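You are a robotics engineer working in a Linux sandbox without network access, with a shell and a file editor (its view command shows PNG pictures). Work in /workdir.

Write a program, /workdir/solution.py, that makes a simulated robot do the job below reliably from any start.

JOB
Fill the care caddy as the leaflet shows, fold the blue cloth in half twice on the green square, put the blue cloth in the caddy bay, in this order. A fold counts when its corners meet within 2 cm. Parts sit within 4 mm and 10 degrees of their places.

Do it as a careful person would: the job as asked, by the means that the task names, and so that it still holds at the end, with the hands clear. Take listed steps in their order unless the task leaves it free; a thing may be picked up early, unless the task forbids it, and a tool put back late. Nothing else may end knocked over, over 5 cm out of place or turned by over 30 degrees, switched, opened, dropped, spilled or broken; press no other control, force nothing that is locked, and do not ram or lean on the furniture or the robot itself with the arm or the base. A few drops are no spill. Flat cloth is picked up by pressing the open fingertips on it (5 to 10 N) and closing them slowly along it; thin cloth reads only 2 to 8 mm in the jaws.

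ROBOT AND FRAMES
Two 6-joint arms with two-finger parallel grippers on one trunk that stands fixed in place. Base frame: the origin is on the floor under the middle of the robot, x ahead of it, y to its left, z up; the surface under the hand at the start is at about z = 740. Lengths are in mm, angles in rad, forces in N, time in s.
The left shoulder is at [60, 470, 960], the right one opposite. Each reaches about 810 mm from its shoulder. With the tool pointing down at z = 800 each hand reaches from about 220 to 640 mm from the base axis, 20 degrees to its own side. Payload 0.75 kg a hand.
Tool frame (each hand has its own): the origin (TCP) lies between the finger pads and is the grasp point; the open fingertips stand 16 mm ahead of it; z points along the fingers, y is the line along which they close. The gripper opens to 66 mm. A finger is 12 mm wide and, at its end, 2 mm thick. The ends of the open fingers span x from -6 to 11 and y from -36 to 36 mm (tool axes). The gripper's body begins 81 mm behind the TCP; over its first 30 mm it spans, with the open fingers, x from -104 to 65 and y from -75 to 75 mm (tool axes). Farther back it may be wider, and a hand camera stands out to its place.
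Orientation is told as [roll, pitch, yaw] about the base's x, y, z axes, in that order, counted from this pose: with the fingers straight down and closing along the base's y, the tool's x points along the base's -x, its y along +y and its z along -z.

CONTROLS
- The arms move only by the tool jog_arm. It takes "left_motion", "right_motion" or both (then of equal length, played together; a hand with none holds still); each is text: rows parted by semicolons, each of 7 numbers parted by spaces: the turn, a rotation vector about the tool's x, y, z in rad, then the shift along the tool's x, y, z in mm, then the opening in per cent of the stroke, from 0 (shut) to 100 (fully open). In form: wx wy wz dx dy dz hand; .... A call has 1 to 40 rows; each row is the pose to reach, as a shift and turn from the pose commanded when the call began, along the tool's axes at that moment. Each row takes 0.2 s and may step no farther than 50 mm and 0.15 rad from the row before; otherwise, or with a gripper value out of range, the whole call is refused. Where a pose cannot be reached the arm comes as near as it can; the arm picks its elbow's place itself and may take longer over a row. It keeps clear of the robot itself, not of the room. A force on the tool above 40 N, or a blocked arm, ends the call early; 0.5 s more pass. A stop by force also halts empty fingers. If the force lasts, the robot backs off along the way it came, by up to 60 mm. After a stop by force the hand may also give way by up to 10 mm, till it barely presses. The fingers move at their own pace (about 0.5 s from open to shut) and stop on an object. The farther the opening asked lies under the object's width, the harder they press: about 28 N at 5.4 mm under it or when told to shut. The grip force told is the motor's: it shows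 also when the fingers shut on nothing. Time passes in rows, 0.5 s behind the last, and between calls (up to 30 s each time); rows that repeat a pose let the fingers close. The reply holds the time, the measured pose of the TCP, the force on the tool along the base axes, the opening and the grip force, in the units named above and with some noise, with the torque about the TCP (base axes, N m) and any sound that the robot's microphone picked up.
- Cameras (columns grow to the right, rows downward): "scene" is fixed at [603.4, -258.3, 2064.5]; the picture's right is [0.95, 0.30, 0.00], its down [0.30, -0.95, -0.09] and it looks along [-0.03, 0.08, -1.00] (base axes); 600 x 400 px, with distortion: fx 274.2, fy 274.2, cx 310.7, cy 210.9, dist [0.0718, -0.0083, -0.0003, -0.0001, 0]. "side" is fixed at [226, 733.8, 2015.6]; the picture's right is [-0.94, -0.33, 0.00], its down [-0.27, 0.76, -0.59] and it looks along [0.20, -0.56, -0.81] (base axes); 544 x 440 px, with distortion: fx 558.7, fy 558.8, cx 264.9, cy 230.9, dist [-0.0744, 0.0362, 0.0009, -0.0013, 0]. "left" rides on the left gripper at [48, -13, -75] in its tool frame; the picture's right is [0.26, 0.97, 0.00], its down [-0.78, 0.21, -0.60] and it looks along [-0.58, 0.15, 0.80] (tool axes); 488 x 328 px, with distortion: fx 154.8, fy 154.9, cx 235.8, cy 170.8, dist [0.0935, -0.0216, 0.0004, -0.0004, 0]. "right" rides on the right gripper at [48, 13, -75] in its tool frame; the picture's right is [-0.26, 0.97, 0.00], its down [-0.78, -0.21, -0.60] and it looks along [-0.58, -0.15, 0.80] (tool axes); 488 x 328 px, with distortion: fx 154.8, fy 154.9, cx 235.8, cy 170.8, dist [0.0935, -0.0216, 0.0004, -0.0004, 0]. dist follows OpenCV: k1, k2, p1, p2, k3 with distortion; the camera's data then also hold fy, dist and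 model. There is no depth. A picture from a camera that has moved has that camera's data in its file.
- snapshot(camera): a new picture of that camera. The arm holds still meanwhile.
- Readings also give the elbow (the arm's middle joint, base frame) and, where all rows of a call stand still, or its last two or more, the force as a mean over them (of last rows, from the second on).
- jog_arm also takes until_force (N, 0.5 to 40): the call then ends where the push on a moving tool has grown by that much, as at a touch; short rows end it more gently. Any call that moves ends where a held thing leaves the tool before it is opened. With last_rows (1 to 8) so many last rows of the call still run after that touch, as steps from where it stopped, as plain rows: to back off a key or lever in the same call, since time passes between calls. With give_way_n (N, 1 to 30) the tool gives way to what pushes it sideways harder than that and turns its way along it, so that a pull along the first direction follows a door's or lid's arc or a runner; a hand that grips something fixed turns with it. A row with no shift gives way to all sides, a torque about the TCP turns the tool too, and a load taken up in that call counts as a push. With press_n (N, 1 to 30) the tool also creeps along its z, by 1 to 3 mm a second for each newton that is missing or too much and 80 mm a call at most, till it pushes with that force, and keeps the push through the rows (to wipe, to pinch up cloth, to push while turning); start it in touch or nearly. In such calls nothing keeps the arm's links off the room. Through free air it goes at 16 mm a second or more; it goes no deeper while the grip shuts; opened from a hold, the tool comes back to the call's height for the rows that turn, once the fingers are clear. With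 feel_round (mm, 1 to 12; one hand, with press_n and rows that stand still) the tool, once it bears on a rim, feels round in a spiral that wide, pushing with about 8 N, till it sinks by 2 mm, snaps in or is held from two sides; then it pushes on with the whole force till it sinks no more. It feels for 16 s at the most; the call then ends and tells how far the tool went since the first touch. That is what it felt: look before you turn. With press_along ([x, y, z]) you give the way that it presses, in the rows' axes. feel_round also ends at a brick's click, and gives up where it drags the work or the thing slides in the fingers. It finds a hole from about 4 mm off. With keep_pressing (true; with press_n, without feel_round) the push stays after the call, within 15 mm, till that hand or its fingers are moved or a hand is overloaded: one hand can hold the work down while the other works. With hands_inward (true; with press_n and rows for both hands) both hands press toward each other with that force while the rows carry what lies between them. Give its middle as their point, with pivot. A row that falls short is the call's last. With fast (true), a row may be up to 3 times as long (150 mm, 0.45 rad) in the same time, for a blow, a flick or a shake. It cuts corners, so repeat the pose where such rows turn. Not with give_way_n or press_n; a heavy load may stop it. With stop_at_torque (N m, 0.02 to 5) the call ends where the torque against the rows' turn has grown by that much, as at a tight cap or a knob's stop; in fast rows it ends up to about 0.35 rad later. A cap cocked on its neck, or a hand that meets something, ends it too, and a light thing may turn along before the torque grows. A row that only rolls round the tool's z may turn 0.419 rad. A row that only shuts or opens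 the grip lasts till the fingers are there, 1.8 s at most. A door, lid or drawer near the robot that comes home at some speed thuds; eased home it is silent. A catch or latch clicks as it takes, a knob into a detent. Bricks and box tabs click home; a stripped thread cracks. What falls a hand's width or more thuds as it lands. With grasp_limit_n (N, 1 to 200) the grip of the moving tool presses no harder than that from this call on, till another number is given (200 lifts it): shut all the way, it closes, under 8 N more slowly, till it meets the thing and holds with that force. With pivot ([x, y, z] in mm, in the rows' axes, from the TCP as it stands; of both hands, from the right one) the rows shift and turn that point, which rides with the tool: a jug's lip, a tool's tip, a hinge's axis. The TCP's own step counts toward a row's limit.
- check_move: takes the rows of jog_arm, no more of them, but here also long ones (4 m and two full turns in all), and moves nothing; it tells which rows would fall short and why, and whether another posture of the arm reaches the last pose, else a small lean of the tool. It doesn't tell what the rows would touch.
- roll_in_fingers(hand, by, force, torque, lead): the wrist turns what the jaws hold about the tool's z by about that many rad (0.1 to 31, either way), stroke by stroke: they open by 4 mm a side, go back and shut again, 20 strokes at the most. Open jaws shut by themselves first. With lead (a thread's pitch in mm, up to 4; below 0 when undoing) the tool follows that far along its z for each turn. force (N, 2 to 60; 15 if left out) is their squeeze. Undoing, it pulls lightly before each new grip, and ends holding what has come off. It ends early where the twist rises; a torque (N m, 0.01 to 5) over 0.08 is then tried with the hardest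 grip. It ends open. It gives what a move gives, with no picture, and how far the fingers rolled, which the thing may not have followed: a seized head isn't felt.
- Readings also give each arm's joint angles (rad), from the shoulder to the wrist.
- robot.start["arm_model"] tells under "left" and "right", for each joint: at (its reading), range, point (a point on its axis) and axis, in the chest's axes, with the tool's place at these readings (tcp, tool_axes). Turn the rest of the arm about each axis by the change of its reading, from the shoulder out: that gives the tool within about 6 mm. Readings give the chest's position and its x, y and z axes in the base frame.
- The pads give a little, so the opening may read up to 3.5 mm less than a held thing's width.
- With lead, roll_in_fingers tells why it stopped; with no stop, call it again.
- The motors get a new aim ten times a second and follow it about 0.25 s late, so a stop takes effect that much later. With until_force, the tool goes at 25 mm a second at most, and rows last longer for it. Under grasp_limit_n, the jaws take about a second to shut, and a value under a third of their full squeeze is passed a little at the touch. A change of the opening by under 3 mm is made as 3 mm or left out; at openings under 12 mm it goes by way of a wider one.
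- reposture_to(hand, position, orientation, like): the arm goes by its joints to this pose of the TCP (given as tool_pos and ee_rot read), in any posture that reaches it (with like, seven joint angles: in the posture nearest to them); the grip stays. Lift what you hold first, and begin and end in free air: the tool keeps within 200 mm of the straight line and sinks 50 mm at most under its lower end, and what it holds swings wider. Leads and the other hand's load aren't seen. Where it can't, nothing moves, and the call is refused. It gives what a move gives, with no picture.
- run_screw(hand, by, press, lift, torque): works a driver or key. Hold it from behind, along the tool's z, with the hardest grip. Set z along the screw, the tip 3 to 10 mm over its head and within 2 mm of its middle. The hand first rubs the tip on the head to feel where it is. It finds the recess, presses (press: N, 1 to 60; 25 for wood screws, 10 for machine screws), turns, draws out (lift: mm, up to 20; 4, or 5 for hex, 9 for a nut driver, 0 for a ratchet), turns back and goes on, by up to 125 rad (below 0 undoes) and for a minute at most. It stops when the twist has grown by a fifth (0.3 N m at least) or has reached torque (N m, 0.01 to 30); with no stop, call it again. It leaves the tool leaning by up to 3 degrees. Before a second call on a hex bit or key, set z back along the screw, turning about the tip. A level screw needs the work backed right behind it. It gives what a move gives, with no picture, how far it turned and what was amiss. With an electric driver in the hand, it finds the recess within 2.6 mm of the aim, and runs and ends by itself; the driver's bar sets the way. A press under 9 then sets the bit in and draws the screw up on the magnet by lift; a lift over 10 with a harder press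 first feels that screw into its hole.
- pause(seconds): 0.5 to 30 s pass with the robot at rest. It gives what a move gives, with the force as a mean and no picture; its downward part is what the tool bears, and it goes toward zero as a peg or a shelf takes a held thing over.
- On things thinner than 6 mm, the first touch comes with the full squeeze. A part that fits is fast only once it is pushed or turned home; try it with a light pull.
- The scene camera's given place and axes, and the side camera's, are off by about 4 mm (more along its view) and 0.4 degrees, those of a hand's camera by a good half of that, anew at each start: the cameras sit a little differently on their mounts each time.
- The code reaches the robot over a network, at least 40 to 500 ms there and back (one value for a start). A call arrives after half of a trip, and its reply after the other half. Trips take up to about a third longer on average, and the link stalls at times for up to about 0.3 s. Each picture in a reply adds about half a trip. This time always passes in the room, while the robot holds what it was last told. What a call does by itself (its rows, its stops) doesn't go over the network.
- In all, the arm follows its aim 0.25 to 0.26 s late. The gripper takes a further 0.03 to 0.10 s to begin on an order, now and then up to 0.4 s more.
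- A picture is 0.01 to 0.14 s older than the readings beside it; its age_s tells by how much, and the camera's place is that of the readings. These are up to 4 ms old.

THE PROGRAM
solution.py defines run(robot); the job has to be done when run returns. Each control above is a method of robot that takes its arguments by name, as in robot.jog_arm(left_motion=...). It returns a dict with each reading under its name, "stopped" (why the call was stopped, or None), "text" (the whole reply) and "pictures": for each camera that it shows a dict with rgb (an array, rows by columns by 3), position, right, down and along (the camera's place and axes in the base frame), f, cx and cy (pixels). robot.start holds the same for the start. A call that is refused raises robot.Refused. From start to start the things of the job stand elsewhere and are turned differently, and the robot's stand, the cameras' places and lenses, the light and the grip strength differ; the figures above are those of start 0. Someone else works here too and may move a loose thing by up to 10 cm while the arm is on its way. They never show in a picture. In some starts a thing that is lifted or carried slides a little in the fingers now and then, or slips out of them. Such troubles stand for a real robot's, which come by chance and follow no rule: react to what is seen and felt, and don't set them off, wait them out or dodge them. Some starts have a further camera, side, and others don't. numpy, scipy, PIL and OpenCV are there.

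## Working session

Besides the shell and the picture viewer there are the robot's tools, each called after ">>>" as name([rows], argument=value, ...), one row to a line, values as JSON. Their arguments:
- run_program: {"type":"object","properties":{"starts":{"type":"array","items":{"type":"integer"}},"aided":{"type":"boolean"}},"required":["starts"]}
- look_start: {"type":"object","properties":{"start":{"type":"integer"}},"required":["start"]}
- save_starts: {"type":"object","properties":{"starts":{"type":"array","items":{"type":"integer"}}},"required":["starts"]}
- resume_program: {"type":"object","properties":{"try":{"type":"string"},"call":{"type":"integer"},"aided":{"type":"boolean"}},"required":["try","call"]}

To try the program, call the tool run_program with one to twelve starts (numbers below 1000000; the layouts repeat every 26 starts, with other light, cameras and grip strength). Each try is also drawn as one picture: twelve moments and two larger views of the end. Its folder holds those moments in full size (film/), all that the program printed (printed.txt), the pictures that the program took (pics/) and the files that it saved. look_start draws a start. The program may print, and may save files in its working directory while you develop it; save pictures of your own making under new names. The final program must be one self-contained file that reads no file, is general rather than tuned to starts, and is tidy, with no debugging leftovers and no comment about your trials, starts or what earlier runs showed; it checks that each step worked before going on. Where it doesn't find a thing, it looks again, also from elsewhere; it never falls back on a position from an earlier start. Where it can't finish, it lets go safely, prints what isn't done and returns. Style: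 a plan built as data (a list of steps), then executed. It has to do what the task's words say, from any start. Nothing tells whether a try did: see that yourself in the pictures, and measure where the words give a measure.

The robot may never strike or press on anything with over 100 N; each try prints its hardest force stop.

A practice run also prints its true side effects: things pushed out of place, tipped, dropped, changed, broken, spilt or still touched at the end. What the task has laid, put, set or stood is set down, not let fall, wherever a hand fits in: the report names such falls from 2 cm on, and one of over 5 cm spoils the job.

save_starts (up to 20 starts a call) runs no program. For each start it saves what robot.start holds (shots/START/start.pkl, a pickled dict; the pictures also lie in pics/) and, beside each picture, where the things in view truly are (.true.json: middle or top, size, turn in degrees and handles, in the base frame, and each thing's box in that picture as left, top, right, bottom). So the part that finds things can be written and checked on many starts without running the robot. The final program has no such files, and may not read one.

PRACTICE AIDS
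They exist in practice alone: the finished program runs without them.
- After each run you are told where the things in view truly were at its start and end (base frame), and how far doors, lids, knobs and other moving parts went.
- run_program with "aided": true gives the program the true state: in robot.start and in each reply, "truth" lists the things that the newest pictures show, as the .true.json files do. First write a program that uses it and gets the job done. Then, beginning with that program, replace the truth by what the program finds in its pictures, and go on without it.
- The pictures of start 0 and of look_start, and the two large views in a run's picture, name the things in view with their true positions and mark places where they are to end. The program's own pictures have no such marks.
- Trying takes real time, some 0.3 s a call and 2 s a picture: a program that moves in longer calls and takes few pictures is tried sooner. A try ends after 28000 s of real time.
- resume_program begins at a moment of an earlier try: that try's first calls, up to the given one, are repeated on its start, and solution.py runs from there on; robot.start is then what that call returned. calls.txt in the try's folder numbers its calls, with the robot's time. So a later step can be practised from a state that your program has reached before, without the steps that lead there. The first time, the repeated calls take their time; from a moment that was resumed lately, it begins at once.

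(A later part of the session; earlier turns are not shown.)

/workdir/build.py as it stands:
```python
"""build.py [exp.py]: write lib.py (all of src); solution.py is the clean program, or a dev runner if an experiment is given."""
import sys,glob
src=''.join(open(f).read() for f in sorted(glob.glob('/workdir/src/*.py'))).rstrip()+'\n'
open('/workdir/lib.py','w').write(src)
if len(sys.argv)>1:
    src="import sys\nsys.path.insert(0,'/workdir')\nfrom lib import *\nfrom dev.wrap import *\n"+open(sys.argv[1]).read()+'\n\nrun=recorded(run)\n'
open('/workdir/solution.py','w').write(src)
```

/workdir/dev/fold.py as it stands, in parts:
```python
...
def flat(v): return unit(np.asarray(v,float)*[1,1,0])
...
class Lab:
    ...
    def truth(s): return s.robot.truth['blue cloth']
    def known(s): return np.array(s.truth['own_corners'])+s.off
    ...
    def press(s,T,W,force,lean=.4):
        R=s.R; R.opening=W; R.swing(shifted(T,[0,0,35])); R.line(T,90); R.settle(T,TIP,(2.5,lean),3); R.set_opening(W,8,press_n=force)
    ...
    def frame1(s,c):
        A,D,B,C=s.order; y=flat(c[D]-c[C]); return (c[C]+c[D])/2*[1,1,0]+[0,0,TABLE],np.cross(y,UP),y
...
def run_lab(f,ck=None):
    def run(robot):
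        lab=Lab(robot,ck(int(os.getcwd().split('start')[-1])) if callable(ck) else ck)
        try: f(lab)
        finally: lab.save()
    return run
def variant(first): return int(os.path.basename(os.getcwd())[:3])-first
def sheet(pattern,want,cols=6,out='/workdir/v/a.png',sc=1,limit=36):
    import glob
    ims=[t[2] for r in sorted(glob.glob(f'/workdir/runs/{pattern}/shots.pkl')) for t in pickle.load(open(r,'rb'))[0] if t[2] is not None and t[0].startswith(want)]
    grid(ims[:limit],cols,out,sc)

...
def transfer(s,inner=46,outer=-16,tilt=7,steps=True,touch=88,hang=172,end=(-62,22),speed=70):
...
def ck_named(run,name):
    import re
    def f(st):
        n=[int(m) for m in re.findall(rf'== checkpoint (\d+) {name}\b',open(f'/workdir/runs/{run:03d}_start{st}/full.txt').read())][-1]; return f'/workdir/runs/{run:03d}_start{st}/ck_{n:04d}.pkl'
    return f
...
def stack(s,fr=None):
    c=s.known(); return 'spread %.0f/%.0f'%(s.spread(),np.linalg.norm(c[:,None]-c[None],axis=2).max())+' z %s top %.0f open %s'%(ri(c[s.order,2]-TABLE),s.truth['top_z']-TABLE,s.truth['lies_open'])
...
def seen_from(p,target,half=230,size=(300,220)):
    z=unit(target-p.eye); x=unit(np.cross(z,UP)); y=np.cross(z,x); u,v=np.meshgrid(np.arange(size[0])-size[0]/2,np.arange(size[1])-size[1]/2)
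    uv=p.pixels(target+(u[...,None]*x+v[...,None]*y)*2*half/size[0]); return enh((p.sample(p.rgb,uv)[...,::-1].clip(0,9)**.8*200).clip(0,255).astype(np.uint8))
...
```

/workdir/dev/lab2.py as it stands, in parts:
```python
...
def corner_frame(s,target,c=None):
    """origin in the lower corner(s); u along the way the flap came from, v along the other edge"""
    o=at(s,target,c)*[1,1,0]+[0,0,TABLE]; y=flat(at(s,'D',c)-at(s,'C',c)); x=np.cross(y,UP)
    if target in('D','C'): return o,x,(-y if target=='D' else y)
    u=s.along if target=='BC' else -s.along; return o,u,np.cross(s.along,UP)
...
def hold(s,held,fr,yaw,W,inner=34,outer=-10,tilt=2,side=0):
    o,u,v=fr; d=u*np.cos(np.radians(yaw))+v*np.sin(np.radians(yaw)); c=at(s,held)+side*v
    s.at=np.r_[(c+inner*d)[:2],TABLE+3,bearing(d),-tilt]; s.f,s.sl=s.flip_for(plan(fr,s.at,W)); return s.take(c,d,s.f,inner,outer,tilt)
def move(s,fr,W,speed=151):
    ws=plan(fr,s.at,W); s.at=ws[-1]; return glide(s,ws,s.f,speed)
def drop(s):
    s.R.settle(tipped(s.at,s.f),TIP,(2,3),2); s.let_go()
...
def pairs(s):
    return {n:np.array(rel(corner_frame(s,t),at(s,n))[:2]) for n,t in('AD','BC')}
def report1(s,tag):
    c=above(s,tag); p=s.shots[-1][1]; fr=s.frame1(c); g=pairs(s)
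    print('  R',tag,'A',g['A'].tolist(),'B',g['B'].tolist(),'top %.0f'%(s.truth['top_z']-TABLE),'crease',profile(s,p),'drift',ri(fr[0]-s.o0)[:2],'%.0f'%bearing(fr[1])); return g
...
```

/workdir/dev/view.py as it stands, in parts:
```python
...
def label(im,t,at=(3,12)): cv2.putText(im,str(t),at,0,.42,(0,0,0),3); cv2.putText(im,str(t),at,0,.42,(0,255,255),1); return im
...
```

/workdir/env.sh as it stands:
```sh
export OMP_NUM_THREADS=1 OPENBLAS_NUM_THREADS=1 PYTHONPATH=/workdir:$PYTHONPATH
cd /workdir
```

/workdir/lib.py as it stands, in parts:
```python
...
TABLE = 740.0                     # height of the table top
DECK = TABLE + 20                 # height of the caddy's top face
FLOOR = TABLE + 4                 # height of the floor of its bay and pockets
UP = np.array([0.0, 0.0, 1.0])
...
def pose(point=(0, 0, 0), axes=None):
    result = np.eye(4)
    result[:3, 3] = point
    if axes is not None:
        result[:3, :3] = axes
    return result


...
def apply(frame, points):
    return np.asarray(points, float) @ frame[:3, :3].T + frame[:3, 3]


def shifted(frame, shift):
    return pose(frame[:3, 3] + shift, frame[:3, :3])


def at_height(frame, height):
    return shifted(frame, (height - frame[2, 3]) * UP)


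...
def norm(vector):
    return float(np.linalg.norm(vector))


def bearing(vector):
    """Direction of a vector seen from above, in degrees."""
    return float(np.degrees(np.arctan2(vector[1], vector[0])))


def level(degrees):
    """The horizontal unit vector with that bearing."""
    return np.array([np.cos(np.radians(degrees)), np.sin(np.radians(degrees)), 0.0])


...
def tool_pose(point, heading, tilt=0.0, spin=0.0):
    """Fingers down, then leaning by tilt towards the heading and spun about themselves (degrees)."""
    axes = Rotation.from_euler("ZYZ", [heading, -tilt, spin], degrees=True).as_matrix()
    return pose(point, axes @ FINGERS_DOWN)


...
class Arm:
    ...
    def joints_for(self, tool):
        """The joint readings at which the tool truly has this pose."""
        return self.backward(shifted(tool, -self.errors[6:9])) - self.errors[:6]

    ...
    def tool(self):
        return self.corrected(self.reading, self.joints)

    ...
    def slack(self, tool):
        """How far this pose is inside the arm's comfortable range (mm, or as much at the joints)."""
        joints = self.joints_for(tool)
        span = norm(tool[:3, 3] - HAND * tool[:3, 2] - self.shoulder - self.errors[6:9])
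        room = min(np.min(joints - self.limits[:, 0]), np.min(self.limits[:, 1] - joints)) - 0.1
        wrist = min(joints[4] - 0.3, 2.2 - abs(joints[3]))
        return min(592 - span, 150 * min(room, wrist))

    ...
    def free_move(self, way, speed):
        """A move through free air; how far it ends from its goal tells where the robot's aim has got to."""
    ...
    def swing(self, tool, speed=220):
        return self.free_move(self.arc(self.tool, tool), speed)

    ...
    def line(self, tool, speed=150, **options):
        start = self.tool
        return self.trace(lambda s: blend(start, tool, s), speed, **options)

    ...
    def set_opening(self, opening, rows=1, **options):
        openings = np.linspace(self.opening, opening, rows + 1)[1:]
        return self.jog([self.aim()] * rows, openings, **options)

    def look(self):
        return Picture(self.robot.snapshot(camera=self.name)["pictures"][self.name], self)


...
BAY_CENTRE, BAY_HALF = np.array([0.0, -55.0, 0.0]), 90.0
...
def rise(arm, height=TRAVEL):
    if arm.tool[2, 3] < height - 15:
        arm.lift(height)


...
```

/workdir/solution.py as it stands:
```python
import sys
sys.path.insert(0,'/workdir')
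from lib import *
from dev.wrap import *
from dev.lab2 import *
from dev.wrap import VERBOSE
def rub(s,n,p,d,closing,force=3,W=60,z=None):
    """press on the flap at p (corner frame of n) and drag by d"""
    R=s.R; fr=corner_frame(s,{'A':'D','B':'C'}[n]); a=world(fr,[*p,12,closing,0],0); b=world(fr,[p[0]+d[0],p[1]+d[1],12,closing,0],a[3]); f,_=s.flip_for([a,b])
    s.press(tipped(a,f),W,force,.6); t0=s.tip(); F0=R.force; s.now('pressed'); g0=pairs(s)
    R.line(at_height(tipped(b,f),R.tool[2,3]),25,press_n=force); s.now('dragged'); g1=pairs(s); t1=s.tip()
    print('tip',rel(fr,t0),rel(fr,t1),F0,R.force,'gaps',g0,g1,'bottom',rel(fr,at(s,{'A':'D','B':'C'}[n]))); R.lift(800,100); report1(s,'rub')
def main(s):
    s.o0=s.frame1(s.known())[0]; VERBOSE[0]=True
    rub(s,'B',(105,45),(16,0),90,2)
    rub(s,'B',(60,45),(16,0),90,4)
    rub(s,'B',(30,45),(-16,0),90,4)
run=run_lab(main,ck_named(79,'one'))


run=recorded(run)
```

>>> resume_program(try="079_start34", call=62, aided=true)

```text
start 34: the program ran to its end; ended at 236 s after 30 calls; force stops 0; side effects: none; picture: runs/080_start34/film.png
truly, at the start (base frame, mm): grease tub middle [379.0, 282.0, 764.0], turned 115.0 degrees; oil bottle middle [372.0, -158.0, 785.0], turned 141.0 degrees; red nozzle brush middle [346.0, 0.0, 793.0], turned -84.0 degrees; yellow nozzle brush middle [412.0, -78.0, 793.0], turned -108.0 degrees; purple nozzle brush middle [459.0, -55.0, 793.0], turned -61.0 degrees; grease tub lid middle [375.0, 120.0, 746.0], turned 73.0 degrees; oil bottle cap middle [383.0, 200.0, 749.0], turned 123.0 degrees; blue cloth middle [621.0, -150.0, 741.0], its own corners [[481.0, 1.0, 741.0], [470.0, -280.0, 741.0], [753.0, -296.0, 741.0], [764.0, -15.0, 743.0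]], 100% lying open; green square top [627.0, -515.0, 740.0], turned 90.0 degrees; caddy bay top [562.0, 100.0, 744.0], turned 90.0 degrees; care caddy middle [562.0, 155.0, 750.0], turned -90.0 degrees
truly, at the end (base frame, mm): grease tub middle [379.0, 282.0, 764.0], turned 115.0 degrees; oil bottle middle [372.0, -158.0, 785.0], turned 141.0 degrees; red nozzle brush middle [346.0, 0.0, 793.0], turned -84.0 degrees; yellow nozzle brush middle [412.0, -78.0, 793.0], turned -108.0 degrees; purple nozzle brush middle [459.0, -55.0, 793.0], turned -61.0 degrees; grease tub lid middle [375.0, 120.0, 746.0], turned 73.0 degrees; oil bottle cap middle [383.0, 200.0, 749.0], turned 123.0 degrees; blue cloth middle [420.0, -467.0, 742.0], its own corners [[362.0, -321.0, 741.0], [359.0, -603.0, 741.0], [342.0, -603.0, 741.0], [358.0, -328.0, 742.0]], 56% lying open; green square top [627.0, -515.0, 740.0], turned 90.0 degrees; caddy bay top [562.0, 100.0, 744.0], turned 90.0 degrees; seal tin middle [522.0, 717.0, 750.0], turned -78.0 degrees; care caddy middle [562.0, 155.0, 750.0], turned -90.0 degrees; fuse carton middle [612.0, 713.0, 750.0], turned -96.0 degrees
truly, parts that move: white spares box right front ear turns from 90 (shut) to 0 (open) degrees: -0 at the start, -0 to -0 on the way, -0 at the end
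tip [107, 45, 5] [122, 45, 2] [-2.7  1.3  4.5] [-10.1   1.3   5.3] gaps {'A': array([-4,  6]), 'B': array([-17,   0])} {'A': array([-5,  7]), 'B': array([-17,  -1])} bottom [19, -11, 1]
  R rub A [-5, 7] B [-17, 0] top 18 crease [134, 130, 130, 130, 128, 126, 128] drift [8, -12] -1
tip [62, 44, 2] [76, 43, 2] [-1.6 -0.2  8. ] [-8.5  1.9  8.9] gaps {'A': array([-5,  7]), 'B': array([-17,  -1])} {'A': array([-4,  8]), 'B': array([-18,  -1])} bottom [16, -4, 1]
  R rub A [-4, 7] B [-17, 0] top 18 crease [136, 132, 130, 130, 130, 128, 128] drift [14, -17] 2
tip [32, 44, 2] [23, 45, 2] [0.  0.1 7.9] [ 9.  -0.7  5.7] gaps {'A': array([-4,  7]), 'B': array([-16,  -1])} {'A': array([-4,  7]), 'B': array([-17,  -1])} bottom [-8, 0, 1]
  R rub A [-4, 7] B [-17, 0] top 18 crease [134, 130, 128, 128, 128, 126, 128] drift [8, -16] -1
 calls 30 wall 64 cpu 1
```

```bash
cd /workdir; cat > exp/r2.py <<'E'
from dev.lab2 import *
from dev.wrap import VERBOSE
E_=(21,21,14,45,-25)
V=[[(20,24,26,45,-10),(33,24,14,45,-25)],
   [(60,30,80,45,0),(30,22,40,45,-10),E_],
   [(50,28,60,45,0),(105,32,85,45,0),(50,24,60,45,-10),E_],
   [(50,28,70,45,0),(140,32,75,45,0),(70,24,80,45,0),(30,22,40,45,-10),E_],
   [(25,24,20,45,-10),(55,24,20,45,-15),E_],
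   [(30,24,45,45,10),(70,24,45,45,20),(35,22,30,45,0),E_]]
def main(s):
    s.o0=s.frame1(s.known())[0]; W=V[variant(81)]
    hold(s,'B',corner_frame(s,'C'),45,W); w=s.R.width; s.now('held'); move(s,corner_frame(s,'C'),W,110); s.now('laid'); g=pairs(s); drop(s); VERBOSE[0]=True; report1(s,'w%.1f %s'%(w,g['B'])); VERBOSE[0]=False
run=run_lab(main,ck_named(79,'one'))
E
. ./env.sh; python build.py exp/r2.py
```

```text
(no output)
```

>>> resume_program(try="079_start34", call=62, aided=true)

```text
start 34: the program ran to its end; ended at 212 s after 11 calls; force stops 0; side effects: none; picture: runs/081_start34/film.png
truly, at the start (base frame, mm): grease tub middle [379.0, 282.0, 764.0], turned 115.0 degrees; oil bottle middle [372.0, -158.0, 785.0], turned 141.0 degrees; red nozzle brush middle [346.0, 0.0, 793.0], turned -84.0 degrees; yellow nozzle brush middle [412.0, -78.0, 793.0], turned -108.0 degrees; purple nozzle brush middle [459.0, -55.0, 793.0], turned -61.0 degrees; grease tub lid middle [375.0, 120.0, 746.0], turned 73.0 degrees; oil bottle cap middle [383.0, 200.0, 749.0], turned 123.0 degrees; blue cloth middle [621.0, -150.0, 741.0], its own corners [[481.0, 1.0, 741.0], [470.0, -280.0, 741.0], [753.0, -296.0, 741.0], [764.0, -15.0, 743.0]], 100% lying open; green square top [627.0, -515.0, 740.0], turned 90.0 degrees; caddy bay top [562.0, 100.0, 744.0], turned 90.0 degrees; care caddy middle [562.0, 155.0, 750.0], turned -90.0 degrees
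truly, at the end (base frame, mm): grease tub middle [379.0, 282.0, 764.0], turned 115.0 degrees; oil bottle middle [372.0, -158.0, 785.0], turned 141.0 degrees; red nozzle brush middle [346.0, 0.0, 793.0], turned -84.0 degrees; yellow nozzle brush middle [412.0, -78.0, 793.0], turned -108.0 degrees; purple nozzle brush middle [459.0, -55.0, 793.0], turned -61.0 degrees; grease tub lid middle [375.0, 120.0, 746.0], turned 73.0 degrees; oil bottle cap middle [383.0, 200.0, 749.0], turned 123.0 degrees; blue cloth middle [408.0, -465.0, 743.0], its own corners [[362.0, -315.0, 741.0], [338.0, -586.0, 741.0], [323.0, -591.0, 744.0], [356.0, -322.0, 742.0]], 55% lying open; green square top [627.0, -515.0, 740.0], turned 90.0 degrees; caddy bay top [562.0, 100.0, 744.0], turned 90.0 degrees; seal tin middle [522.0, 717.0, 750.0], turned -78.0 degrees; care caddy middle [562.0, 155.0, 750.0], turned -90.0 degrees; fuse carton middle [612.0, 713.0, 750.0], turned -96.0 degrees
  R w1.9 [30 28] A [-5, 8] B [-15, -6] top 21 crease [134, 130, 128, 128, 128, 126, 128] drift [-3, -4] -5
```

>>> resume_program(try="079_start34", call=62, aided=true)

```text
start 34: the program ran to its end; ended at 213 s after 11 calls; force stops 0; side effects: none; picture: runs/082_start34/film.png
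truly, at the start (base frame, mm): grease tub middle [379.0, 282.0, 764.0], turned 115.0 degrees; oil bottle middle [372.0, -158.0, 785.0], turned 141.0 degrees; red nozzle brush middle [346.0, 0.0, 793.0], turned -84.0 degrees; yellow nozzle brush middle [412.0, -78.0, 793.0], turned -108.0 degrees; purple nozzle brush middle [459.0, -55.0, 793.0], turned -61.0 degrees; grease tub lid middle [375.0, 120.0, 746.0], turned 73.0 degrees; oil bottle cap middle [383.0, 200.0, 749.0], turned 123.0 degrees; blue cloth middle [621.0, -150.0, 741.0], its own corners [[481.0, 1.0, 741.0], [470.0, -280.0, 741.0], [753.0, -296.0, 741.0], [764.0, -15.0, 743.0]], 100% lying open; green square top [627.0, -515.0, 740.0], turned 90.0 degrees; caddy bay top [562.0, 100.0, 744.0], turned 90.0 degrees; care caddy middle [562.0, 155.0, 750.0], turned -90.0 degrees
truly, at the end (base frame, mm): grease tub middle [379.0, 282.0, 764.0], turned 115.0 degrees; oil bottle middle [372.0, -158.0, 785.0], turned 141.0 degrees; red nozzle brush middle [346.0, 0.0, 793.0], turned -84.0 degrees; yellow nozzle brush middle [412.0, -78.0, 793.0], turned -108.0 degrees; purple nozzle brush middle [459.0, -55.0, 793.0], turned -61.0 degrees; grease tub lid middle [375.0, 120.0, 746.0], turned 73.0 degrees; oil bottle cap middle [383.0, 200.0, 749.0], turned 123.0 degrees; blue cloth middle [411.0, -468.0, 743.0], its own corners [[361.0, -316.0, 741.0], [337.0, -587.0, 741.0], [332.0, -584.0, 744.0], [348.0, -337.0, 742.0]], 53% lying open; green square top [627.0, -515.0, 740.0], turned 90.0 degrees; caddy bay top [562.0, 100.0, 744.0], turned 90.0 degrees; seal tin middle [522.0, 717.0, 750.0], turned -78.0 degrees; care caddy middle [562.0, 155.0, 750.0], turned -90.0 degrees; fuse carton middle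 [612.0, 713.0, 750.0], turned -96.0 degrees
  R w2.0 [16 27] A [-11, 22] B [-5, 3] top 27 crease [130, 130, 130, 132, 134, 138, 138] drift [-4, -6] -5
```

>>> resume_program(try="079_start34", call=62, aided=true)

```text
start 34: the program ran to its end; ended at 214 s after 12 calls; force stops 0; side effects: none; picture: runs/083_start34/film.png
truly, at the start (base frame, mm): grease tub middle [379.0, 282.0, 764.0], turned 115.0 degrees; oil bottle middle [372.0, -158.0, 785.0], turned 141.0 degrees; red nozzle brush middle [346.0, 0.0, 793.0], turned -84.0 degrees; yellow nozzle brush middle [412.0, -78.0, 793.0], turned -108.0 degrees; purple nozzle brush middle [459.0, -55.0, 793.0], turned -61.0 degrees; grease tub lid middle [375.0, 120.0, 746.0], turned 73.0 degrees; oil bottle cap middle [383.0, 200.0, 749.0], turned 123.0 degrees; blue cloth middle [621.0, -150.0, 741.0], its own corners [[481.0, 1.0, 741.0], [470.0, -280.0, 741.0], [753.0, -296.0, 741.0], [764.0, -15.0, 743.0]], 100% lying open; green square top [627.0, -515.0, 740.0], turned 90.0 degrees; caddy bay top [562.0, 100.0, 744.0], turned 90.0 degrees; care caddy middle [562.0, 155.0, 750.0], turned -90.0 degrees
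truly, at the end (base frame, mm): grease tub middle [379.0, 282.0, 764.0], turned 115.0 degrees; oil bottle middle [372.0, -158.0, 785.0], turned 141.0 degrees; red nozzle brush middle [346.0, 0.0, 793.0], turned -84.0 degrees; yellow nozzle brush middle [412.0, -78.0, 793.0], turned -108.0 degrees; purple nozzle brush middle [459.0, -55.0, 793.0], turned -61.0 degrees; grease tub lid middle [375.0, 120.0, 746.0], turned 73.0 degrees; oil bottle cap middle [383.0, 200.0, 749.0], turned 123.0 degrees; blue cloth middle [415.0, -471.0, 744.0], its own corners [[361.0, -315.0, 741.0], [337.0, -586.0, 741.0], [333.0, -565.0, 745.0], [342.0, -361.0, 741.0]], 52% lying open; green square top [627.0, -515.0, 740.0], turned 90.0 degrees; caddy bay top [562.0, 100.0, 744.0], turned 90.0 degrees; seal tin middle [522.0, 717.0, 750.0], turned -78.0 degrees; care caddy middle [562.0, 155.0, 750.0], turned -90.0 degrees; fuse carton middle [612.0, 713.0, 750.0], turned -96.0 degrees
  R w1.9 [19 24] A [-15, 47] B [-6, 21] top 29 crease [124, 130, 136, 146, 146, 142, 138] drift [-4, -4] -5
```

>>> resume_program(try="079_start34", call=62, aided=true)

```text
start 34: the program ran to its end; ended at 216 s after 13 calls; force stops 0; side effects: none; picture: runs/084_start34/film.png
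truly, at the start (base frame, mm): grease tub middle [379.0, 282.0, 764.0], turned 115.0 degrees; oil bottle middle [372.0, -158.0, 785.0], turned 141.0 degrees; red nozzle brush middle [346.0, 0.0, 793.0], turned -84.0 degrees; yellow nozzle brush middle [412.0, -78.0, 793.0], turned -108.0 degrees; purple nozzle brush middle [459.0, -55.0, 793.0], turned -61.0 degrees; grease tub lid middle [375.0, 120.0, 746.0], turned 73.0 degrees; oil bottle cap middle [383.0, 200.0, 749.0], turned 123.0 degrees; blue cloth middle [621.0, -150.0, 741.0], its own corners [[481.0, 1.0, 741.0], [470.0, -280.0, 741.0], [753.0, -296.0, 741.0], [764.0, -15.0, 743.0]], 100% lying open; green square top [627.0, -515.0, 740.0], turned 90.0 degrees; caddy bay top [562.0, 100.0, 744.0], turned 90.0 degrees; care caddy middle [562.0, 155.0, 750.0], turned -90.0 degrees
truly, at the end (base frame, mm): grease tub middle [379.0, 282.0, 764.0], turned 115.0 degrees; oil bottle middle [372.0, -158.0, 785.0], turned 141.0 degrees; red nozzle brush middle [346.0, 0.0, 793.0], turned -84.0 degrees; yellow nozzle brush middle [412.0, -78.0, 793.0], turned -108.0 degrees; purple nozzle brush middle [459.0, -55.0, 793.0], turned -61.0 degrees; grease tub lid middle [375.0, 120.0, 746.0], turned 73.0 degrees; oil bottle cap middle [383.0, 200.0, 749.0], turned 123.0 degrees; blue cloth middle [414.0, -471.0, 745.0], its own corners [[361.0, -315.0, 741.0], [337.0, -586.0, 741.0], [329.0, -561.0, 763.0], [342.0, -378.0, 741.0]], 49% lying open; green square top [627.0, -515.0, 740.0], turned 90.0 degrees; caddy bay top [562.0, 100.0, 744.0], turned 90.0 degrees; seal tin middle [522.0, 717.0, 750.0], turned -78.0 degrees; care caddy middle [562.0, 155.0, 750.0], turned -90.0 degrees; fuse carton middle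 [612.0, 713.0, 750.0], turned -96.0 degrees
  R w1.9 [19 23] A [-13, 64] B [-10, 24] top 33 crease [122, 128, 136, 140, 134, 132, 132] drift [-4, -4] -5
```

>>> resume_program(try="079_start34", call=62, aided=true)

```text
start 34: the program ran to its end; ended at 212 s after 11 calls; force stops 0; side effects: none; picture: runs/085_start34/film.png
truly, at the start (base frame, mm): grease tub middle [379.0, 282.0, 764.0], turned 115.0 degrees; oil bottle middle [372.0, -158.0, 785.0], turned 141.0 degrees; red nozzle brush middle [346.0, 0.0, 793.0], turned -84.0 degrees; yellow nozzle brush middle [412.0, -78.0, 793.0], turned -108.0 degrees; purple nozzle brush middle [459.0, -55.0, 793.0], turned -61.0 degrees; grease tub lid middle [375.0, 120.0, 746.0], turned 73.0 degrees; oil bottle cap middle [383.0, 200.0, 749.0], turned 123.0 degrees; blue cloth middle [621.0, -150.0, 741.0], its own corners [[481.0, 1.0, 741.0], [470.0, -280.0, 741.0], [753.0, -296.0, 741.0], [764.0, -15.0, 743.0]], 100% lying open; green square top [627.0, -515.0, 740.0], turned 90.0 degrees; caddy bay top [562.0, 100.0, 744.0], turned 90.0 degrees; care caddy middle [562.0, 155.0, 750.0], turned -90.0 degrees
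truly, at the end (base frame, mm): grease tub middle [379.0, 282.0, 764.0], turned 115.0 degrees; oil bottle middle [372.0, -158.0, 785.0], turned 141.0 degrees; red nozzle brush middle [346.0, 0.0, 793.0], turned -84.0 degrees; yellow nozzle brush middle [412.0, -78.0, 793.0], turned -108.0 degrees; purple nozzle brush middle [459.0, -55.0, 793.0], turned -61.0 degrees; grease tub lid middle [375.0, 120.0, 746.0], turned 73.0 degrees; oil bottle cap middle [383.0, 200.0, 749.0], turned 123.0 degrees; blue cloth middle [408.0, -464.0, 743.0], its own corners [[362.0, -315.0, 741.0], [338.0, -586.0, 741.0], [332.0, -590.0, 749.0], [356.0, -322.0, 742.0]], 54% lying open; green square top [627.0, -515.0, 740.0], turned 90.0 degrees; caddy bay top [562.0, 100.0, 744.0], turned 90.0 degrees; seal tin middle [522.0, 717.0, 750.0], turned -78.0 degrees; care caddy middle [562.0, 155.0, 750.0], turned -90.0 degrees; fuse carton middle [612.0, 713.0, 750.0], turned -96.0 degrees
  R w1.9 [17 23] A [-5, 8] B [-6, -5] top 21 crease [134, 130, 130, 128, 128, 126, 128] drift [-3, -4] -5
```

>>> resume_program(try="079_start34", call=62, aided=true)

```text
start 34: the program ran to its end; ended at 214 s after 12 calls; force stops 0; side effects: none; picture: runs/086_start34/film.png
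truly, at the start (base frame, mm): grease tub middle [379.0, 282.0, 764.0], turned 115.0 degrees; oil bottle middle [372.0, -158.0, 785.0], turned 141.0 degrees; red nozzle brush middle [346.0, 0.0, 793.0], turned -84.0 degrees; yellow nozzle brush middle [412.0, -78.0, 793.0], turned -108.0 degrees; purple nozzle brush middle [459.0, -55.0, 793.0], turned -61.0 degrees; grease tub lid middle [375.0, 120.0, 746.0], turned 73.0 degrees; oil bottle cap middle [383.0, 200.0, 749.0], turned 123.0 degrees; blue cloth middle [621.0, -150.0, 741.0], its own corners [[481.0, 1.0, 741.0], [470.0, -280.0, 741.0], [753.0, -296.0, 741.0], [764.0, -15.0, 743.0]], 100% lying open; green square top [627.0, -515.0, 740.0], turned 90.0 degrees; caddy bay top [562.0, 100.0, 744.0], turned 90.0 degrees; care caddy middle [562.0, 155.0, 750.0], turned -90.0 degrees
truly, at the end (base frame, mm): grease tub middle [379.0, 282.0, 764.0], turned 115.0 degrees; oil bottle middle [372.0, -158.0, 785.0], turned 141.0 degrees; red nozzle brush middle [346.0, 0.0, 793.0], turned -84.0 degrees; yellow nozzle brush middle [412.0, -78.0, 793.0], turned -108.0 degrees; purple nozzle brush middle [459.0, -55.0, 793.0], turned -61.0 degrees; grease tub lid middle [375.0, 120.0, 746.0], turned 73.0 degrees; oil bottle cap middle [383.0, 200.0, 749.0], turned 123.0 degrees; blue cloth middle [412.0, -469.0, 743.0], its own corners [[361.0, -315.0, 741.0], [338.0, -586.0, 741.0], [335.0, -585.0, 745.0], [347.0, -339.0, 742.0]], 53% lying open; green square top [627.0, -515.0, 740.0], turned 90.0 degrees; caddy bay top [562.0, 100.0, 744.0], turned 90.0 degrees; seal tin middle [522.0, 717.0, 750.0], turned -78.0 degrees; care caddy middle [562.0, 155.0, 750.0], turned -90.0 degrees; fuse carton middle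 [612.0, 713.0, 750.0], turned -96.0 degrees
  R w1.9 [18 24] A [-12, 25] B [-3, 1] top 20 crease [130, 130, 132, 134, 134, 138, 136] drift [-4, -4] -5
```

```bash
cd /workdir; cat > exp/r2.py <<'E'
from dev.lab2 import *
from dev.wrap import VERBOSE
E_=(21,21,14,45,-25)
V=[[(30,45,45,45,0),(65,55,55,45,0),(35,35,35,45,-10),E_],
   [(35,55,60,45,0),(90,70,75,45,0),(40,45,50,45,-10),E_],
   [(30,35,30,45,0),(75,42,34,45,0),(35,28,26,45,-10),E_]]
def main(s):
    s.o0=s.frame1(s.known())[0]; W=V[variant(87)]
    hold(s,'B',corner_frame(s,'C'),45,W); w=s.R.width; s.now('held'); move(s,corner_frame(s,'C'),W,110); s.now('laid'); g=pairs(s); drop(s); VERBOSE[0]=True; report1(s,'w%.1f %s'%(w,g['B'])); VERBOSE[0]=False
run=run_lab(main,ck_named(79,'one'))
E
. ./env.sh; python build.py exp/r2.py
```

```text
(no output)
```

>>> resume_program(try="079_start34", call=62, aided=true)

```text
start 34: the program ran to its end; ended at 213 s after 12 calls; force stops 0; side effects: none; picture: runs/087_start34/film.png
truly, at the start (base frame, mm): grease tub middle [379.0, 282.0, 764.0], turned 115.0 degrees; oil bottle middle [372.0, -158.0, 785.0], turned 141.0 degrees; red nozzle brush middle [346.0, 0.0, 793.0], turned -84.0 degrees; yellow nozzle brush middle [412.0, -78.0, 793.0], turned -108.0 degrees; purple nozzle brush middle [459.0, -55.0, 793.0], turned -61.0 degrees; grease tub lid middle [375.0, 120.0, 746.0], turned 73.0 degrees; oil bottle cap middle [383.0, 200.0, 749.0], turned 123.0 degrees; blue cloth middle [621.0, -150.0, 741.0], its own corners [[481.0, 1.0, 741.0], [470.0, -280.0, 741.0], [753.0, -296.0, 741.0], [764.0, -15.0, 743.0]], 100% lying open; green square top [627.0, -515.0, 740.0], turned 90.0 degrees; caddy bay top [562.0, 100.0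, 744.0], turned 90.0 degrees; care caddy middle [562.0, 155.0, 750.0], turned -90.0 degrees
truly, at the end (base frame, mm): grease tub middle [379.0, 282.0, 764.0], turned 115.0 degrees; oil bottle middle [372.0, -158.0, 785.0], turned 141.0 degrees; red nozzle brush middle [346.0, 0.0, 793.0], turned -84.0 degrees; yellow nozzle brush middle [412.0, -78.0, 793.0], turned -108.0 degrees; purple nozzle brush middle [459.0, -55.0, 793.0], turned -61.0 degrees; grease tub lid middle [375.0, 120.0, 746.0], turned 73.0 degrees; oil bottle cap middle [383.0, 200.0, 749.0], turned 123.0 degrees; blue cloth middle [407.0, -464.0, 743.0], its own corners [[362.0, -315.0, 741.0], [336.0, -585.0, 741.0], [320.0, -586.0, 746.0], [357.0, -322.0, 742.0]], 55% lying open; green square top [627.0, -515.0, 740.0], turned 90.0 degrees; caddy bay top [562.0, 100.0, 744.0], turned 90.0 degrees; seal tin middle [522.0, 717.0, 750.0], turned -78.0 degrees; care caddy middle [562.0, 155.0, 750.0], turned -90.0 degrees; fuse carton middle [612.0, 713.0, 750.0], turned -96.0 degrees
  R w1.9 [20 23] A [-4, 7] B [-16, -3] top 21 crease [134, 130, 130, 128, 128, 128, 130] drift [-4, -4] -6
```

>>> resume_program(try="079_start34", call=62, aided=true)

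```text
start 34: the program ran to its end; ended at 213 s after 11 calls; force stops 0; side effects: none; picture: runs/088_start34/film.png
truly, at the start (base frame, mm): grease tub middle [379.0, 282.0, 764.0], turned 115.0 degrees; oil bottle middle [372.0, -158.0, 785.0], turned 141.0 degrees; red nozzle brush middle [346.0, 0.0, 793.0], turned -84.0 degrees; yellow nozzle brush middle [412.0, -78.0, 793.0], turned -108.0 degrees; purple nozzle brush middle [459.0, -55.0, 793.0], turned -61.0 degrees; grease tub lid middle [375.0, 120.0, 746.0], turned 73.0 degrees; oil bottle cap middle [383.0, 200.0, 749.0], turned 123.0 degrees; blue cloth middle [621.0, -150.0, 741.0], its own corners [[481.0, 1.0, 741.0], [470.0, -280.0, 741.0], [753.0, -296.0, 741.0], [764.0, -15.0, 743.0]], 100% lying open; green square top [627.0, -515.0, 740.0], turned 90.0 degrees; caddy bay top [562.0, 100.0, 744.0], turned 90.0 degrees; care caddy middle [562.0, 155.0, 750.0], turned -90.0 degrees
truly, at the end (base frame, mm): grease tub middle [379.0, 282.0, 764.0], turned 115.0 degrees; oil bottle middle [372.0, -158.0, 785.0], turned 141.0 degrees; red nozzle brush middle [346.0, 0.0, 793.0], turned -84.0 degrees; yellow nozzle brush middle [412.0, -78.0, 793.0], turned -108.0 degrees; purple nozzle brush middle [459.0, -55.0, 793.0], turned -61.0 degrees; grease tub lid middle [375.0, 120.0, 746.0], turned 73.0 degrees; oil bottle cap middle [383.0, 200.0, 749.0], turned 123.0 degrees; blue cloth middle [409.0, -467.0, 743.0], its own corners [[360.0, -318.0, 741.0], [339.0, -590.0, 741.0], [332.0, -590.0, 752.0], [354.0, -325.0, 742.0]], 55% lying open; green square top [627.0, -515.0, 740.0], turned 90.0 degrees; caddy bay top [562.0, 100.0, 744.0], turned 90.0 degrees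; seal tin middle [522.0, 717.0, 750.0], turned -78.0 degrees; care caddy middle [562.0, 155.0, 750.0], turned -90.0 degrees; fuse carton middle [612.0, 713.0, 750.0], turned -96.0 degrees
  R w1.9 [16 33] A [-5, 7] B [-7, -1] top 21 crease [134, 130, 128, 128, 128, 128, 132] drift [-4, -8] -4
```

>>> resume_program(try="079_start34", call=62, aided=true)

```text
start 34: the program ran to its end; ended at 212 s after 11 calls; force stops 0; side effects: none; picture: runs/089_start34/film.png
truly, at the start (base frame, mm): grease tub middle [379.0, 282.0, 764.0], turned 115.0 degrees; oil bottle middle [372.0, -158.0, 785.0], turned 141.0 degrees; red nozzle brush middle [346.0, 0.0, 793.0], turned -84.0 degrees; yellow nozzle brush middle [412.0, -78.0, 793.0], turned -108.0 degrees; purple nozzle brush middle [459.0, -55.0, 793.0], turned -61.0 degrees; grease tub lid middle [375.0, 120.0, 746.0], turned 73.0 degrees; oil bottle cap middle [383.0, 200.0, 749.0], turned 123.0 degrees; blue cloth middle [621.0, -150.0, 741.0], its own corners [[481.0, 1.0, 741.0], [470.0, -280.0, 741.0], [753.0, -296.0, 741.0], [764.0, -15.0, 743.0]], 100% lying open; green square top [627.0, -515.0, 740.0], turned 90.0 degrees; caddy bay top [562.0, 100.0, 744.0], turned 90.0 degrees; care caddy middle [562.0, 155.0, 750.0], turned -90.0 degrees
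truly, at the end (base frame, mm): grease tub middle [379.0, 282.0, 764.0], turned 115.0 degrees; oil bottle middle [372.0, -158.0, 785.0], turned 141.0 degrees; red nozzle brush middle [346.0, 0.0, 793.0], turned -84.0 degrees; yellow nozzle brush middle [412.0, -78.0, 793.0], turned -108.0 degrees; purple nozzle brush middle [459.0, -55.0, 793.0], turned -61.0 degrees; grease tub lid middle [375.0, 120.0, 746.0], turned 73.0 degrees; oil bottle cap middle [383.0, 200.0, 749.0], turned 123.0 degrees; blue cloth middle [410.0, -466.0, 743.0], its own corners [[359.0, -318.0, 741.0], [343.0, -592.0, 741.0], [334.0, -589.0, 753.0], [353.0, -326.0, 742.0]], 55% lying open; green square top [627.0, -515.0, 740.0], turned 90.0 degrees; caddy bay top [562.0, 100.0, 744.0], turned 90.0 degrees; seal tin middle [522.0, 717.0, 750.0], turned -78.0 degrees; care caddy middle [562.0, 155.0, 750.0], turned -90.0 degrees; fuse carton middle [612.0, 713.0, 750.0], turned -96.0 degrees
  R w1.9 [13 35] A [-6, 8] B [-9, 2] top 21 crease [134, 130, 128, 128, 128, 128, 132] drift [-2, -9] -3
```

```bash
cd /workdir; cat > exp/t1.py <<'E'
from dev.lab2 import *
from dev.wrap import VERBOSE
def peek(s,q,b,tag,back=75,h=30,tilt=0,half=60):
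    R=s.R; T=tool_pose(np.r_[(q-level(b)*back)[:2],TABLE+h+16],b,tilt,12); R.opening=66
    rise(R,830); R.swing(at_height(T,830)); R.swing(T); c=s.now(tag); p=s.shots[-1][1]
    im=seen_from(p,q+UP*8+level(b)*15,half,(330,250)); s.shots[-1]=(tag,p,label(im,f'{s.start} {tag}'),c,s.truth['top_z'])
def main(s):
    q=s.known().mean(0)*[1,1,0]+UP*TABLE
    peek(s,q,45,'p45'); peek(s,q,0,'p0'); peek(s,q,95,'p95')
    rise(s.R,830); VERBOSE[0]=True; transfer(s); VERBOSE[0]=False
run=run_lab(main,ck_named(79,'two'))
E
. ./env.sh; python build.py exp/t1.py
```

```text
(no output)
```

>>> resume_program(try="079_start44", call=73, aided=true)

```text
start 44: the program ran to its end; ended at 260 s after 21 calls; force stops 0; side effects: wiper is still touched; picture: runs/090_start44/film.png
truly, at the start (base frame, mm): grease tub middle [316.0, 222.0, 764.0], turned -99.0 degrees; oil bottle middle [379.0, -41.0, 785.0], turned 152.0 degrees; red nozzle brush middle [286.0, -123.0, 793.0], turned -121.0 degrees; yellow nozzle brush middle [343.0, -230.0, 793.0], turned -63.0 degrees; purple nozzle brush middle [282.0, -62.0, 793.0], turned -103.0 degrees; grease tub lid middle [363.0, 36.0, 746.0], turned 99.0 degrees; oil bottle cap middle [374.0, 186.0, 749.0], turned 131.0 degrees; blue cloth middle [495.0, -223.0, 741.0], its own corners [[364.0, -64.0, 741.0], [336.0, -344.0, 741.0], [618.0, -376.0, 741.0], [645.0, -97.0, 743.0]], 100% lying open; green square top [577.0, -565.0, 740.0], turned 90.0 degrees; caddy bay top [512.0, 50.0, 744.0], turned 90.0 degrees; care caddy middle [512.0, 105.0, 750.0], turned -90.0 degrees
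truly, at the end (base frame, mm): grease tub middle [316.0, 222.0, 764.0], turned -99.0 degrees; oil bottle middle [379.0, -41.0, 785.0], turned 152.0 degrees; red nozzle brush middle [286.0, -123.0, 793.0], turned -121.0 degrees; yellow nozzle brush middle [343.0, -230.0, 793.0], turned -63.0 degrees; purple nozzle brush middle [282.0, -62.0, 793.0], turned -103.0 degrees; grease tub lid middle [363.0, 36.0, 746.0], turned 99.0 degrees; oil bottle cap middle [374.0, 186.0, 749.0], turned 131.0 degrees; blue cloth middle [505.0, -180.0, 882.0], its own corners [[480.0, -201.0, 983.0], [447.0, -200.0, 744.0], [494.0, -190.0, 967.0], [485.0, -195.0, 973.0]], 14% lying open; green square top [577.0, -565.0, 740.0], turned 90.0 degrees; caddy bay top [512.0, 50.0, 744.0], turned 90.0 degrees; seal tin middle [472.0, 667.0, 750.0], turned -78.0 degrees; fuse carton middle [562.0, 663.0, 750.0], turned -96.0 degrees; care caddy middle [512.0, 105.0, 750.0], turned -90.0 degrees; white spares box right front ear middle [480.0, 770.0, 741.0], turned to -0.0 degrees (shut 90.0, open 0.0); filter cartridge middle [652.0, 668.0, 750.0], turned -90.0 degrees; caddy leaflet middle [858.0, 16.0, 873.0], turned -87.0 degrees
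truly, parts that move: white spares box right front ear turns from 90 (shut) to 0 (open) degrees: -0 at the start, -0 to -0 on the way, -0 at the end
  take in 46 4.0 slack -1147 [-7, -10, -20, -94, -94, -41, -26, -20]
     3.8 [[-3, 1, 26], [-66, -52, -142], [-2, 0, 3], [-6, 1, 14]]
   [92] None ['right hand out of reach, approached as far as the arm can: row 19 (row 19: joint 6 at its end (1 is at the shoulder); short by 11.0 mm and 0.035 rad)']
     3.8 tip [-180, -160, 225] [[-201, -158, 243], [-232, -139, 6], [-183, -161, 227], [-192, -158, 233]]
Traceback (most recent call last):
  File "/workdir/dev/wrap.py", line 35, in g
    try: f(r)
         ~^^^
  File "/workdir/dev/fold.py", line 154, in run
    try: f(lab)
         ~^^^^^
  File "solution.py", line 14, in main
    rise(s.R,830); VERBOSE[0]=True; transfer(s); VERBOSE[0]=False
                                    ~~~~~~~~^^^
  File "/workdir/dev/fold.py", line 185, in transfer
    s.go(ws[k:k+2],f,speed)
    ~~~~^^^^^^^^^^^^^^^^^^^
  File "/workdir/dev/fold.py", line 55, in go
    ws=[np.r_[s.tip(),ws[0][3:]],*ws[1:]]; ok=s.R.trace(polyline(ws,f),speed); s.data.append(('go',np.array(ws),speed,s.tip())); return ok
                                              ~~~~~~~~~^^^^^^^^^^^^^^^^^^^^^^
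  File "/workdir/lib.py", line 275, in trace
    return self.follow(lambda s: self.joints_for(way(s)), speed, **options)
           ~~~~~~~~~~~^^^^^^^^^^^^^^^^^^^^^^^^^^^^^^^^^^^^^^^^^^^^^^^^^^^^^
  File "/workdir/lib.py", line 254, in follow
    return self.jog(path, **options)
           ~~~~~~~~^^^^^^^^^^^^^^^^^
  File "/workdir/lib.py", line 213, in jog
    self.take_readings(self.robot.jog_arm(**{f"{self.name}_motion": ";".join(rows)}, **options))
                       ~~~~~~~~~~~~~~~~~~^^^^^^^^^^^^^^^^^^^^^^^^^^^^^^^^^^^^^^^^^^^^^^^^^^^^^^
  File "/workdir/dev/wrap.py", line 10, in call
    r=getattr(s._r,n)(**kw); s.log.append((n,kw,r))
Refused: row 1 steps farther than a row can; nothing moved
 calls 20 wall 65 cpu 1
```

>>> resume_program(try="079_start1", call=93, aided=true)

```text
start 1: the program ran to its end; ended at 294 s after 21 calls; force stops 0; side effects: wiper is still touched; picture: runs/091_start1/film.png
truly, at the start (base frame, mm): grease tub middle [318.0, 280.0, 764.0], turned 23.0 degrees; oil bottle middle [314.0, 113.0, 785.0], turned -151.0 degrees; red nozzle brush middle [277.0, -146.0, 793.0], turned -61.0 degrees; yellow nozzle brush middle [325.0, -76.0, 793.0], turned -124.0 degrees; purple nozzle brush middle [327.0, 33.0, 793.0], turned -76.0 degrees; grease tub lid middle [275.0, 195.0, 746.0], turned 81.0 degrees; oil bottle cap middle [294.0, -17.0, 749.0], turned 88.0 degrees; blue cloth middle [452.0, -188.0, 741.0], its own corners [[265.0, -106.0, 741.0], [363.0, -365.0, 741.0], [630.0, -271.0, 741.0], [529.0, -8.0, 743.0]], 100% lying open; green square top [527.0, -515.0, 740.0], turned 90.0 degrees; caddy bay top [462.0, 100.0, 744.0], turned 90.0 degrees; care caddy middle [462.0, 155.0, 750.0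], turned -90.0 degrees
truly, at the end (base frame, mm): grease tub middle [318.0, 280.0, 764.0], turned 23.0 degrees; oil bottle middle [314.0, 113.0, 785.0], turned -151.0 degrees; red nozzle brush middle [277.0, -146.0, 793.0], turned -61.0 degrees; yellow nozzle brush middle [325.0, -76.0, 793.0], turned -124.0 degrees; purple nozzle brush middle [327.0, 33.0, 793.0], turned -76.0 degrees; grease tub lid middle [275.0, 195.0, 746.0], turned 81.0 degrees; oil bottle cap middle [294.0, -17.0, 749.0], turned 88.0 degrees; blue cloth middle [483.0, -166.0, 846.0], its own corners [[456.0, -167.0, 977.0], [415.0, -145.0, 742.0], [404.0, -168.0, 741.0], [452.0, -174.0, 980.0]], 15% lying open; green square top [527.0, -515.0, 740.0], turned 90.0 degrees; caddy bay top [462.0, 100.0, 744.0], turned 90.0 degrees; seal tin middle [422.0, 717.0, 750.0], turned -78.0 degrees; care caddy middle [462.0, 155.0, 750.0], turned -90.0 degrees; fuse carton middle [512.0, 713.0, 750.0], turned -96.0 degrees; caddy leaflet middle [817.0, 32.0, 873.0], turned -91.0 degrees; filter cartridge middle [602.0, 718.0, 750.0], turned -90.0 degrees; white spares box right front ear middle [430.0, 820.0, 741.0], turned to -0.0 degrees (shut 90.0, open 0.0)
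truly, parts that move: white spares box right front ear turns from 90 (shut) to 0 (open) degrees: -0 at the start, -0 to -0 on the way, -0 at the end
  take in 48 5.2 slack -1139 [-7, -10, -20, -94, -94, -47, -29, -20]
     2.4 [[-8, 4, 15], [-49, -53, -145], [-59, -52, -142], [-9, 0, 24]]
   [112] None ['right hand out of reach, approached as far as the arm can: row 20 (row 20: joint 6 at its end (1 is at the shoulder); short by 22.0 mm and 0.07 rad)']
     2.4 tip [-180, -195, 228] [[-193, -188, 237], [-205, -144, 1], [-229, -152, 1], [-200, -191, 240]]
Traceback (most recent call last):
  File "/workdir/dev/wrap.py", line 35, in g
    try: f(r)
         ~^^^
  File "/workdir/dev/fold.py", line 154, in run
    try: f(lab)
         ~^^^^^
  File "solution.py", line 14, in main
    rise(s.R,830); VERBOSE[0]=True; transfer(s); VERBOSE[0]=False
                                    ~~~~~~~~^^^
  File "/workdir/dev/fold.py", line 185, in transfer
    s.go(ws[k:k+2],f,speed)
    ~~~~^^^^^^^^^^^^^^^^^^^
  File "/workdir/dev/fold.py", line 55, in go
    ws=[np.r_[s.tip(),ws[0][3:]],*ws[1:]]; ok=s.R.trace(polyline(ws,f),speed); s.data.append(('go',np.array(ws),speed,s.tip())); return ok
                                              ~~~~~~~~~^^^^^^^^^^^^^^^^^^^^^^
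  File "/workdir/lib.py", line 275, in trace
    return self.follow(lambda s: self.joints_for(way(s)), speed, **options)
           ~~~~~~~~~~~^^^^^^^^^^^^^^^^^^^^^^^^^^^^^^^^^^^^^^^^^^^^^^^^^^^^^
  File "/workdir/lib.py", line 254, in follow
    return self.jog(path, **options)
           ~~~~~~~~^^^^^^^^^^^^^^^^^
  File "/workdir/lib.py", line 213, in jog
    self.take_readings(self.robot.jog_arm(**{f"{self.name}_motion": ";".join(rows)}, **options))
                       ~~~~~~~~~~~~~~~~~~^^^^^^^^^^^^^^^^^^^^^^^^^^^^^^^^^^^^^^^^^^^^^^^^^^^^^^
  File "/workdir/dev/wrap.py", line 10, in call
    r=getattr(s._r,n)(**kw); s.log.append((n,kw,r))
Refused: row 1 steps farther than a row can; nothing moved
 calls 20 wall 72 cpu 1
```

```bash
cd /workdir; . ./env.sh; python -c "
from dev.lab2 import *
sheet('09[01]_*',('p','bay'),4)"
```

```text
(no output)
```

View /workdir/v/a.png

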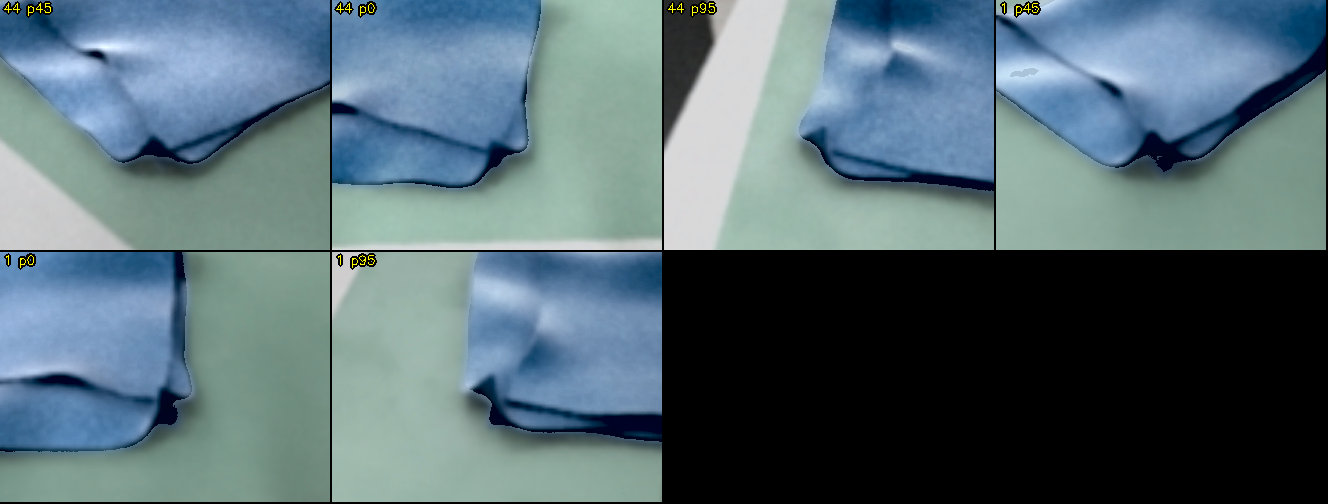

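```bash
cd /workdir; cat >> dev/lab2.py <<'E'
def tip_pose(p,heading,tilt=0,spin=0): T=tool_pose((0,0,0),heading,tilt,spin); return pose(np.asarray(p,float)-T[:3,:3]@TIP,T[:3,:3])
def through(s,ws,speed,spin=0):
    """ws: x, y, z of the fingertips, heading, tilt"""
    ws=np.array(ws,float); t=np.cumsum([0]+[max(norm(b[:3]-a[:3]),norm(b[3:]-a[3:])*1.5,1) for a,b in zip(ws,ws[1:])]); t/=t[-1]
    def way(u): w=[np.interp(u,t,v) for v in ws.T]; return s.R.joints_for(tip_pose(w[:3],w[3],w[4],spin))
    return s.R.free_move(way,speed)
def leaning(R,p,a,least=0,spin=0):
    best=max(range(int(least),88,2),key=lambda l:min(R.slack(tip_pose(p,a,l,spin)),3)-l*1e-3); return np.r_[p,a,best]
def spy(s,tag,at,half=150):
    p=s.b.left.look(); c=s.known(); s.shots.append((tag,p,label(seen_from(p,at,half,(300,250)),f'{s.start} {tag}'),c,s.truth['top_z'])); return c
def carry_stack(s,inset=60,spin=0,W=64,force=8,touch=60,hang=125,eyes=True):
    R=s.R; b=s.b; c=s.known(); mid=np.array(s.truth['centre'])+s.off; tip=c.mean(0)*[1,1,0]+UP*TABLE; inw=flat(mid-tip); a0=bearing(inw); g=tip+inset*inw
    bay=apply(b.caddy,[*BAY_CENTRE[:2],FLOOR-DECK]); d=flat(apply(b.caddy,[1,1,0])-b.caddy[:3,3]); a=bearing(d); fr=(bay,d,np.cross(UP,d))
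    if eyes: b.left.swing(tool_pose(bay+[-210,130,170],-40,35,-12))
    s.press(tip_pose(g+UP*22,a0,0,spin),W,force); z0=s.tip()[2]-TABLE; R.set_opening(0,12,press_n=force); s.now('bay gripped'); print('grip z %.0f'%z0,'w',R.width,ri(s.known()[s.order]-s.tip()))
    end=inset-99-3; ws=[np.r_[s.tip(),a0,0],np.r_[g+inw*50+UP*100,a0,5],np.r_[g+inw*100+UP*185,a,15],leaning(R,bay+d*(touch-40)+[0,-90,hang+65],a,25,spin),leaning(R,bay+d*touch+UP*(hang+40),a,25,spin)]
    for u in(0,.33,.66,1): ws.append(leaning(R,bay+d*(touch+(end-touch)*u)+UP*(hang+(20-hang)*u),a,20,spin))
    print('leans',[int(w[4]) for w in ws],['%.0f'%R.slack(tip_pose(w[:3],w[3],w[4],spin)) for w in ws]); through(s,ws[:5],120,spin)
    for k in range(4,9):
        if eyes or k==8:
            c=spy(s,'bay %d'%k,bay+UP*(130-25*(k-4))+d*20); out=np.array(rel(fr,np.array(s.truth['corners'])+s.off)); print(' w',R.width,'tip',rel(fr,s.tip()),rel(fr,c[s.order]),'far',out[np.argmax(out[:,0])].tolist())
        if k<8: through(s,ws[k:k+2],70,spin)
    R.set_opening(W,4); R.line(shifted(R.tool,-60*R.tool[:3,2]+UP*20),80); c=spy(s,'bay end',bay+UP*10); out=np.array(s.truth['corners'])[:,:2]+s.off[:2]-bay[:2]
    print('bay',stack(s),ri(c[s.order]-bay),'outline',ri(out))
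E
cat > exp/t2.py <<'E'
from dev.lab2 import *
from dev.wrap import VERBOSE
V=[dict(inset=60),dict(inset=95,touch=10,hang=90)]
def main(s):
    VERBOSE[0]=True; carry_stack(s,**V[variant(92)]); VERBOSE[0]=False
run=run_lab(main,ck_named(79,'two'))
E
. ./env.sh; python build.py exp/t2.py
```

```text
(no output)
```

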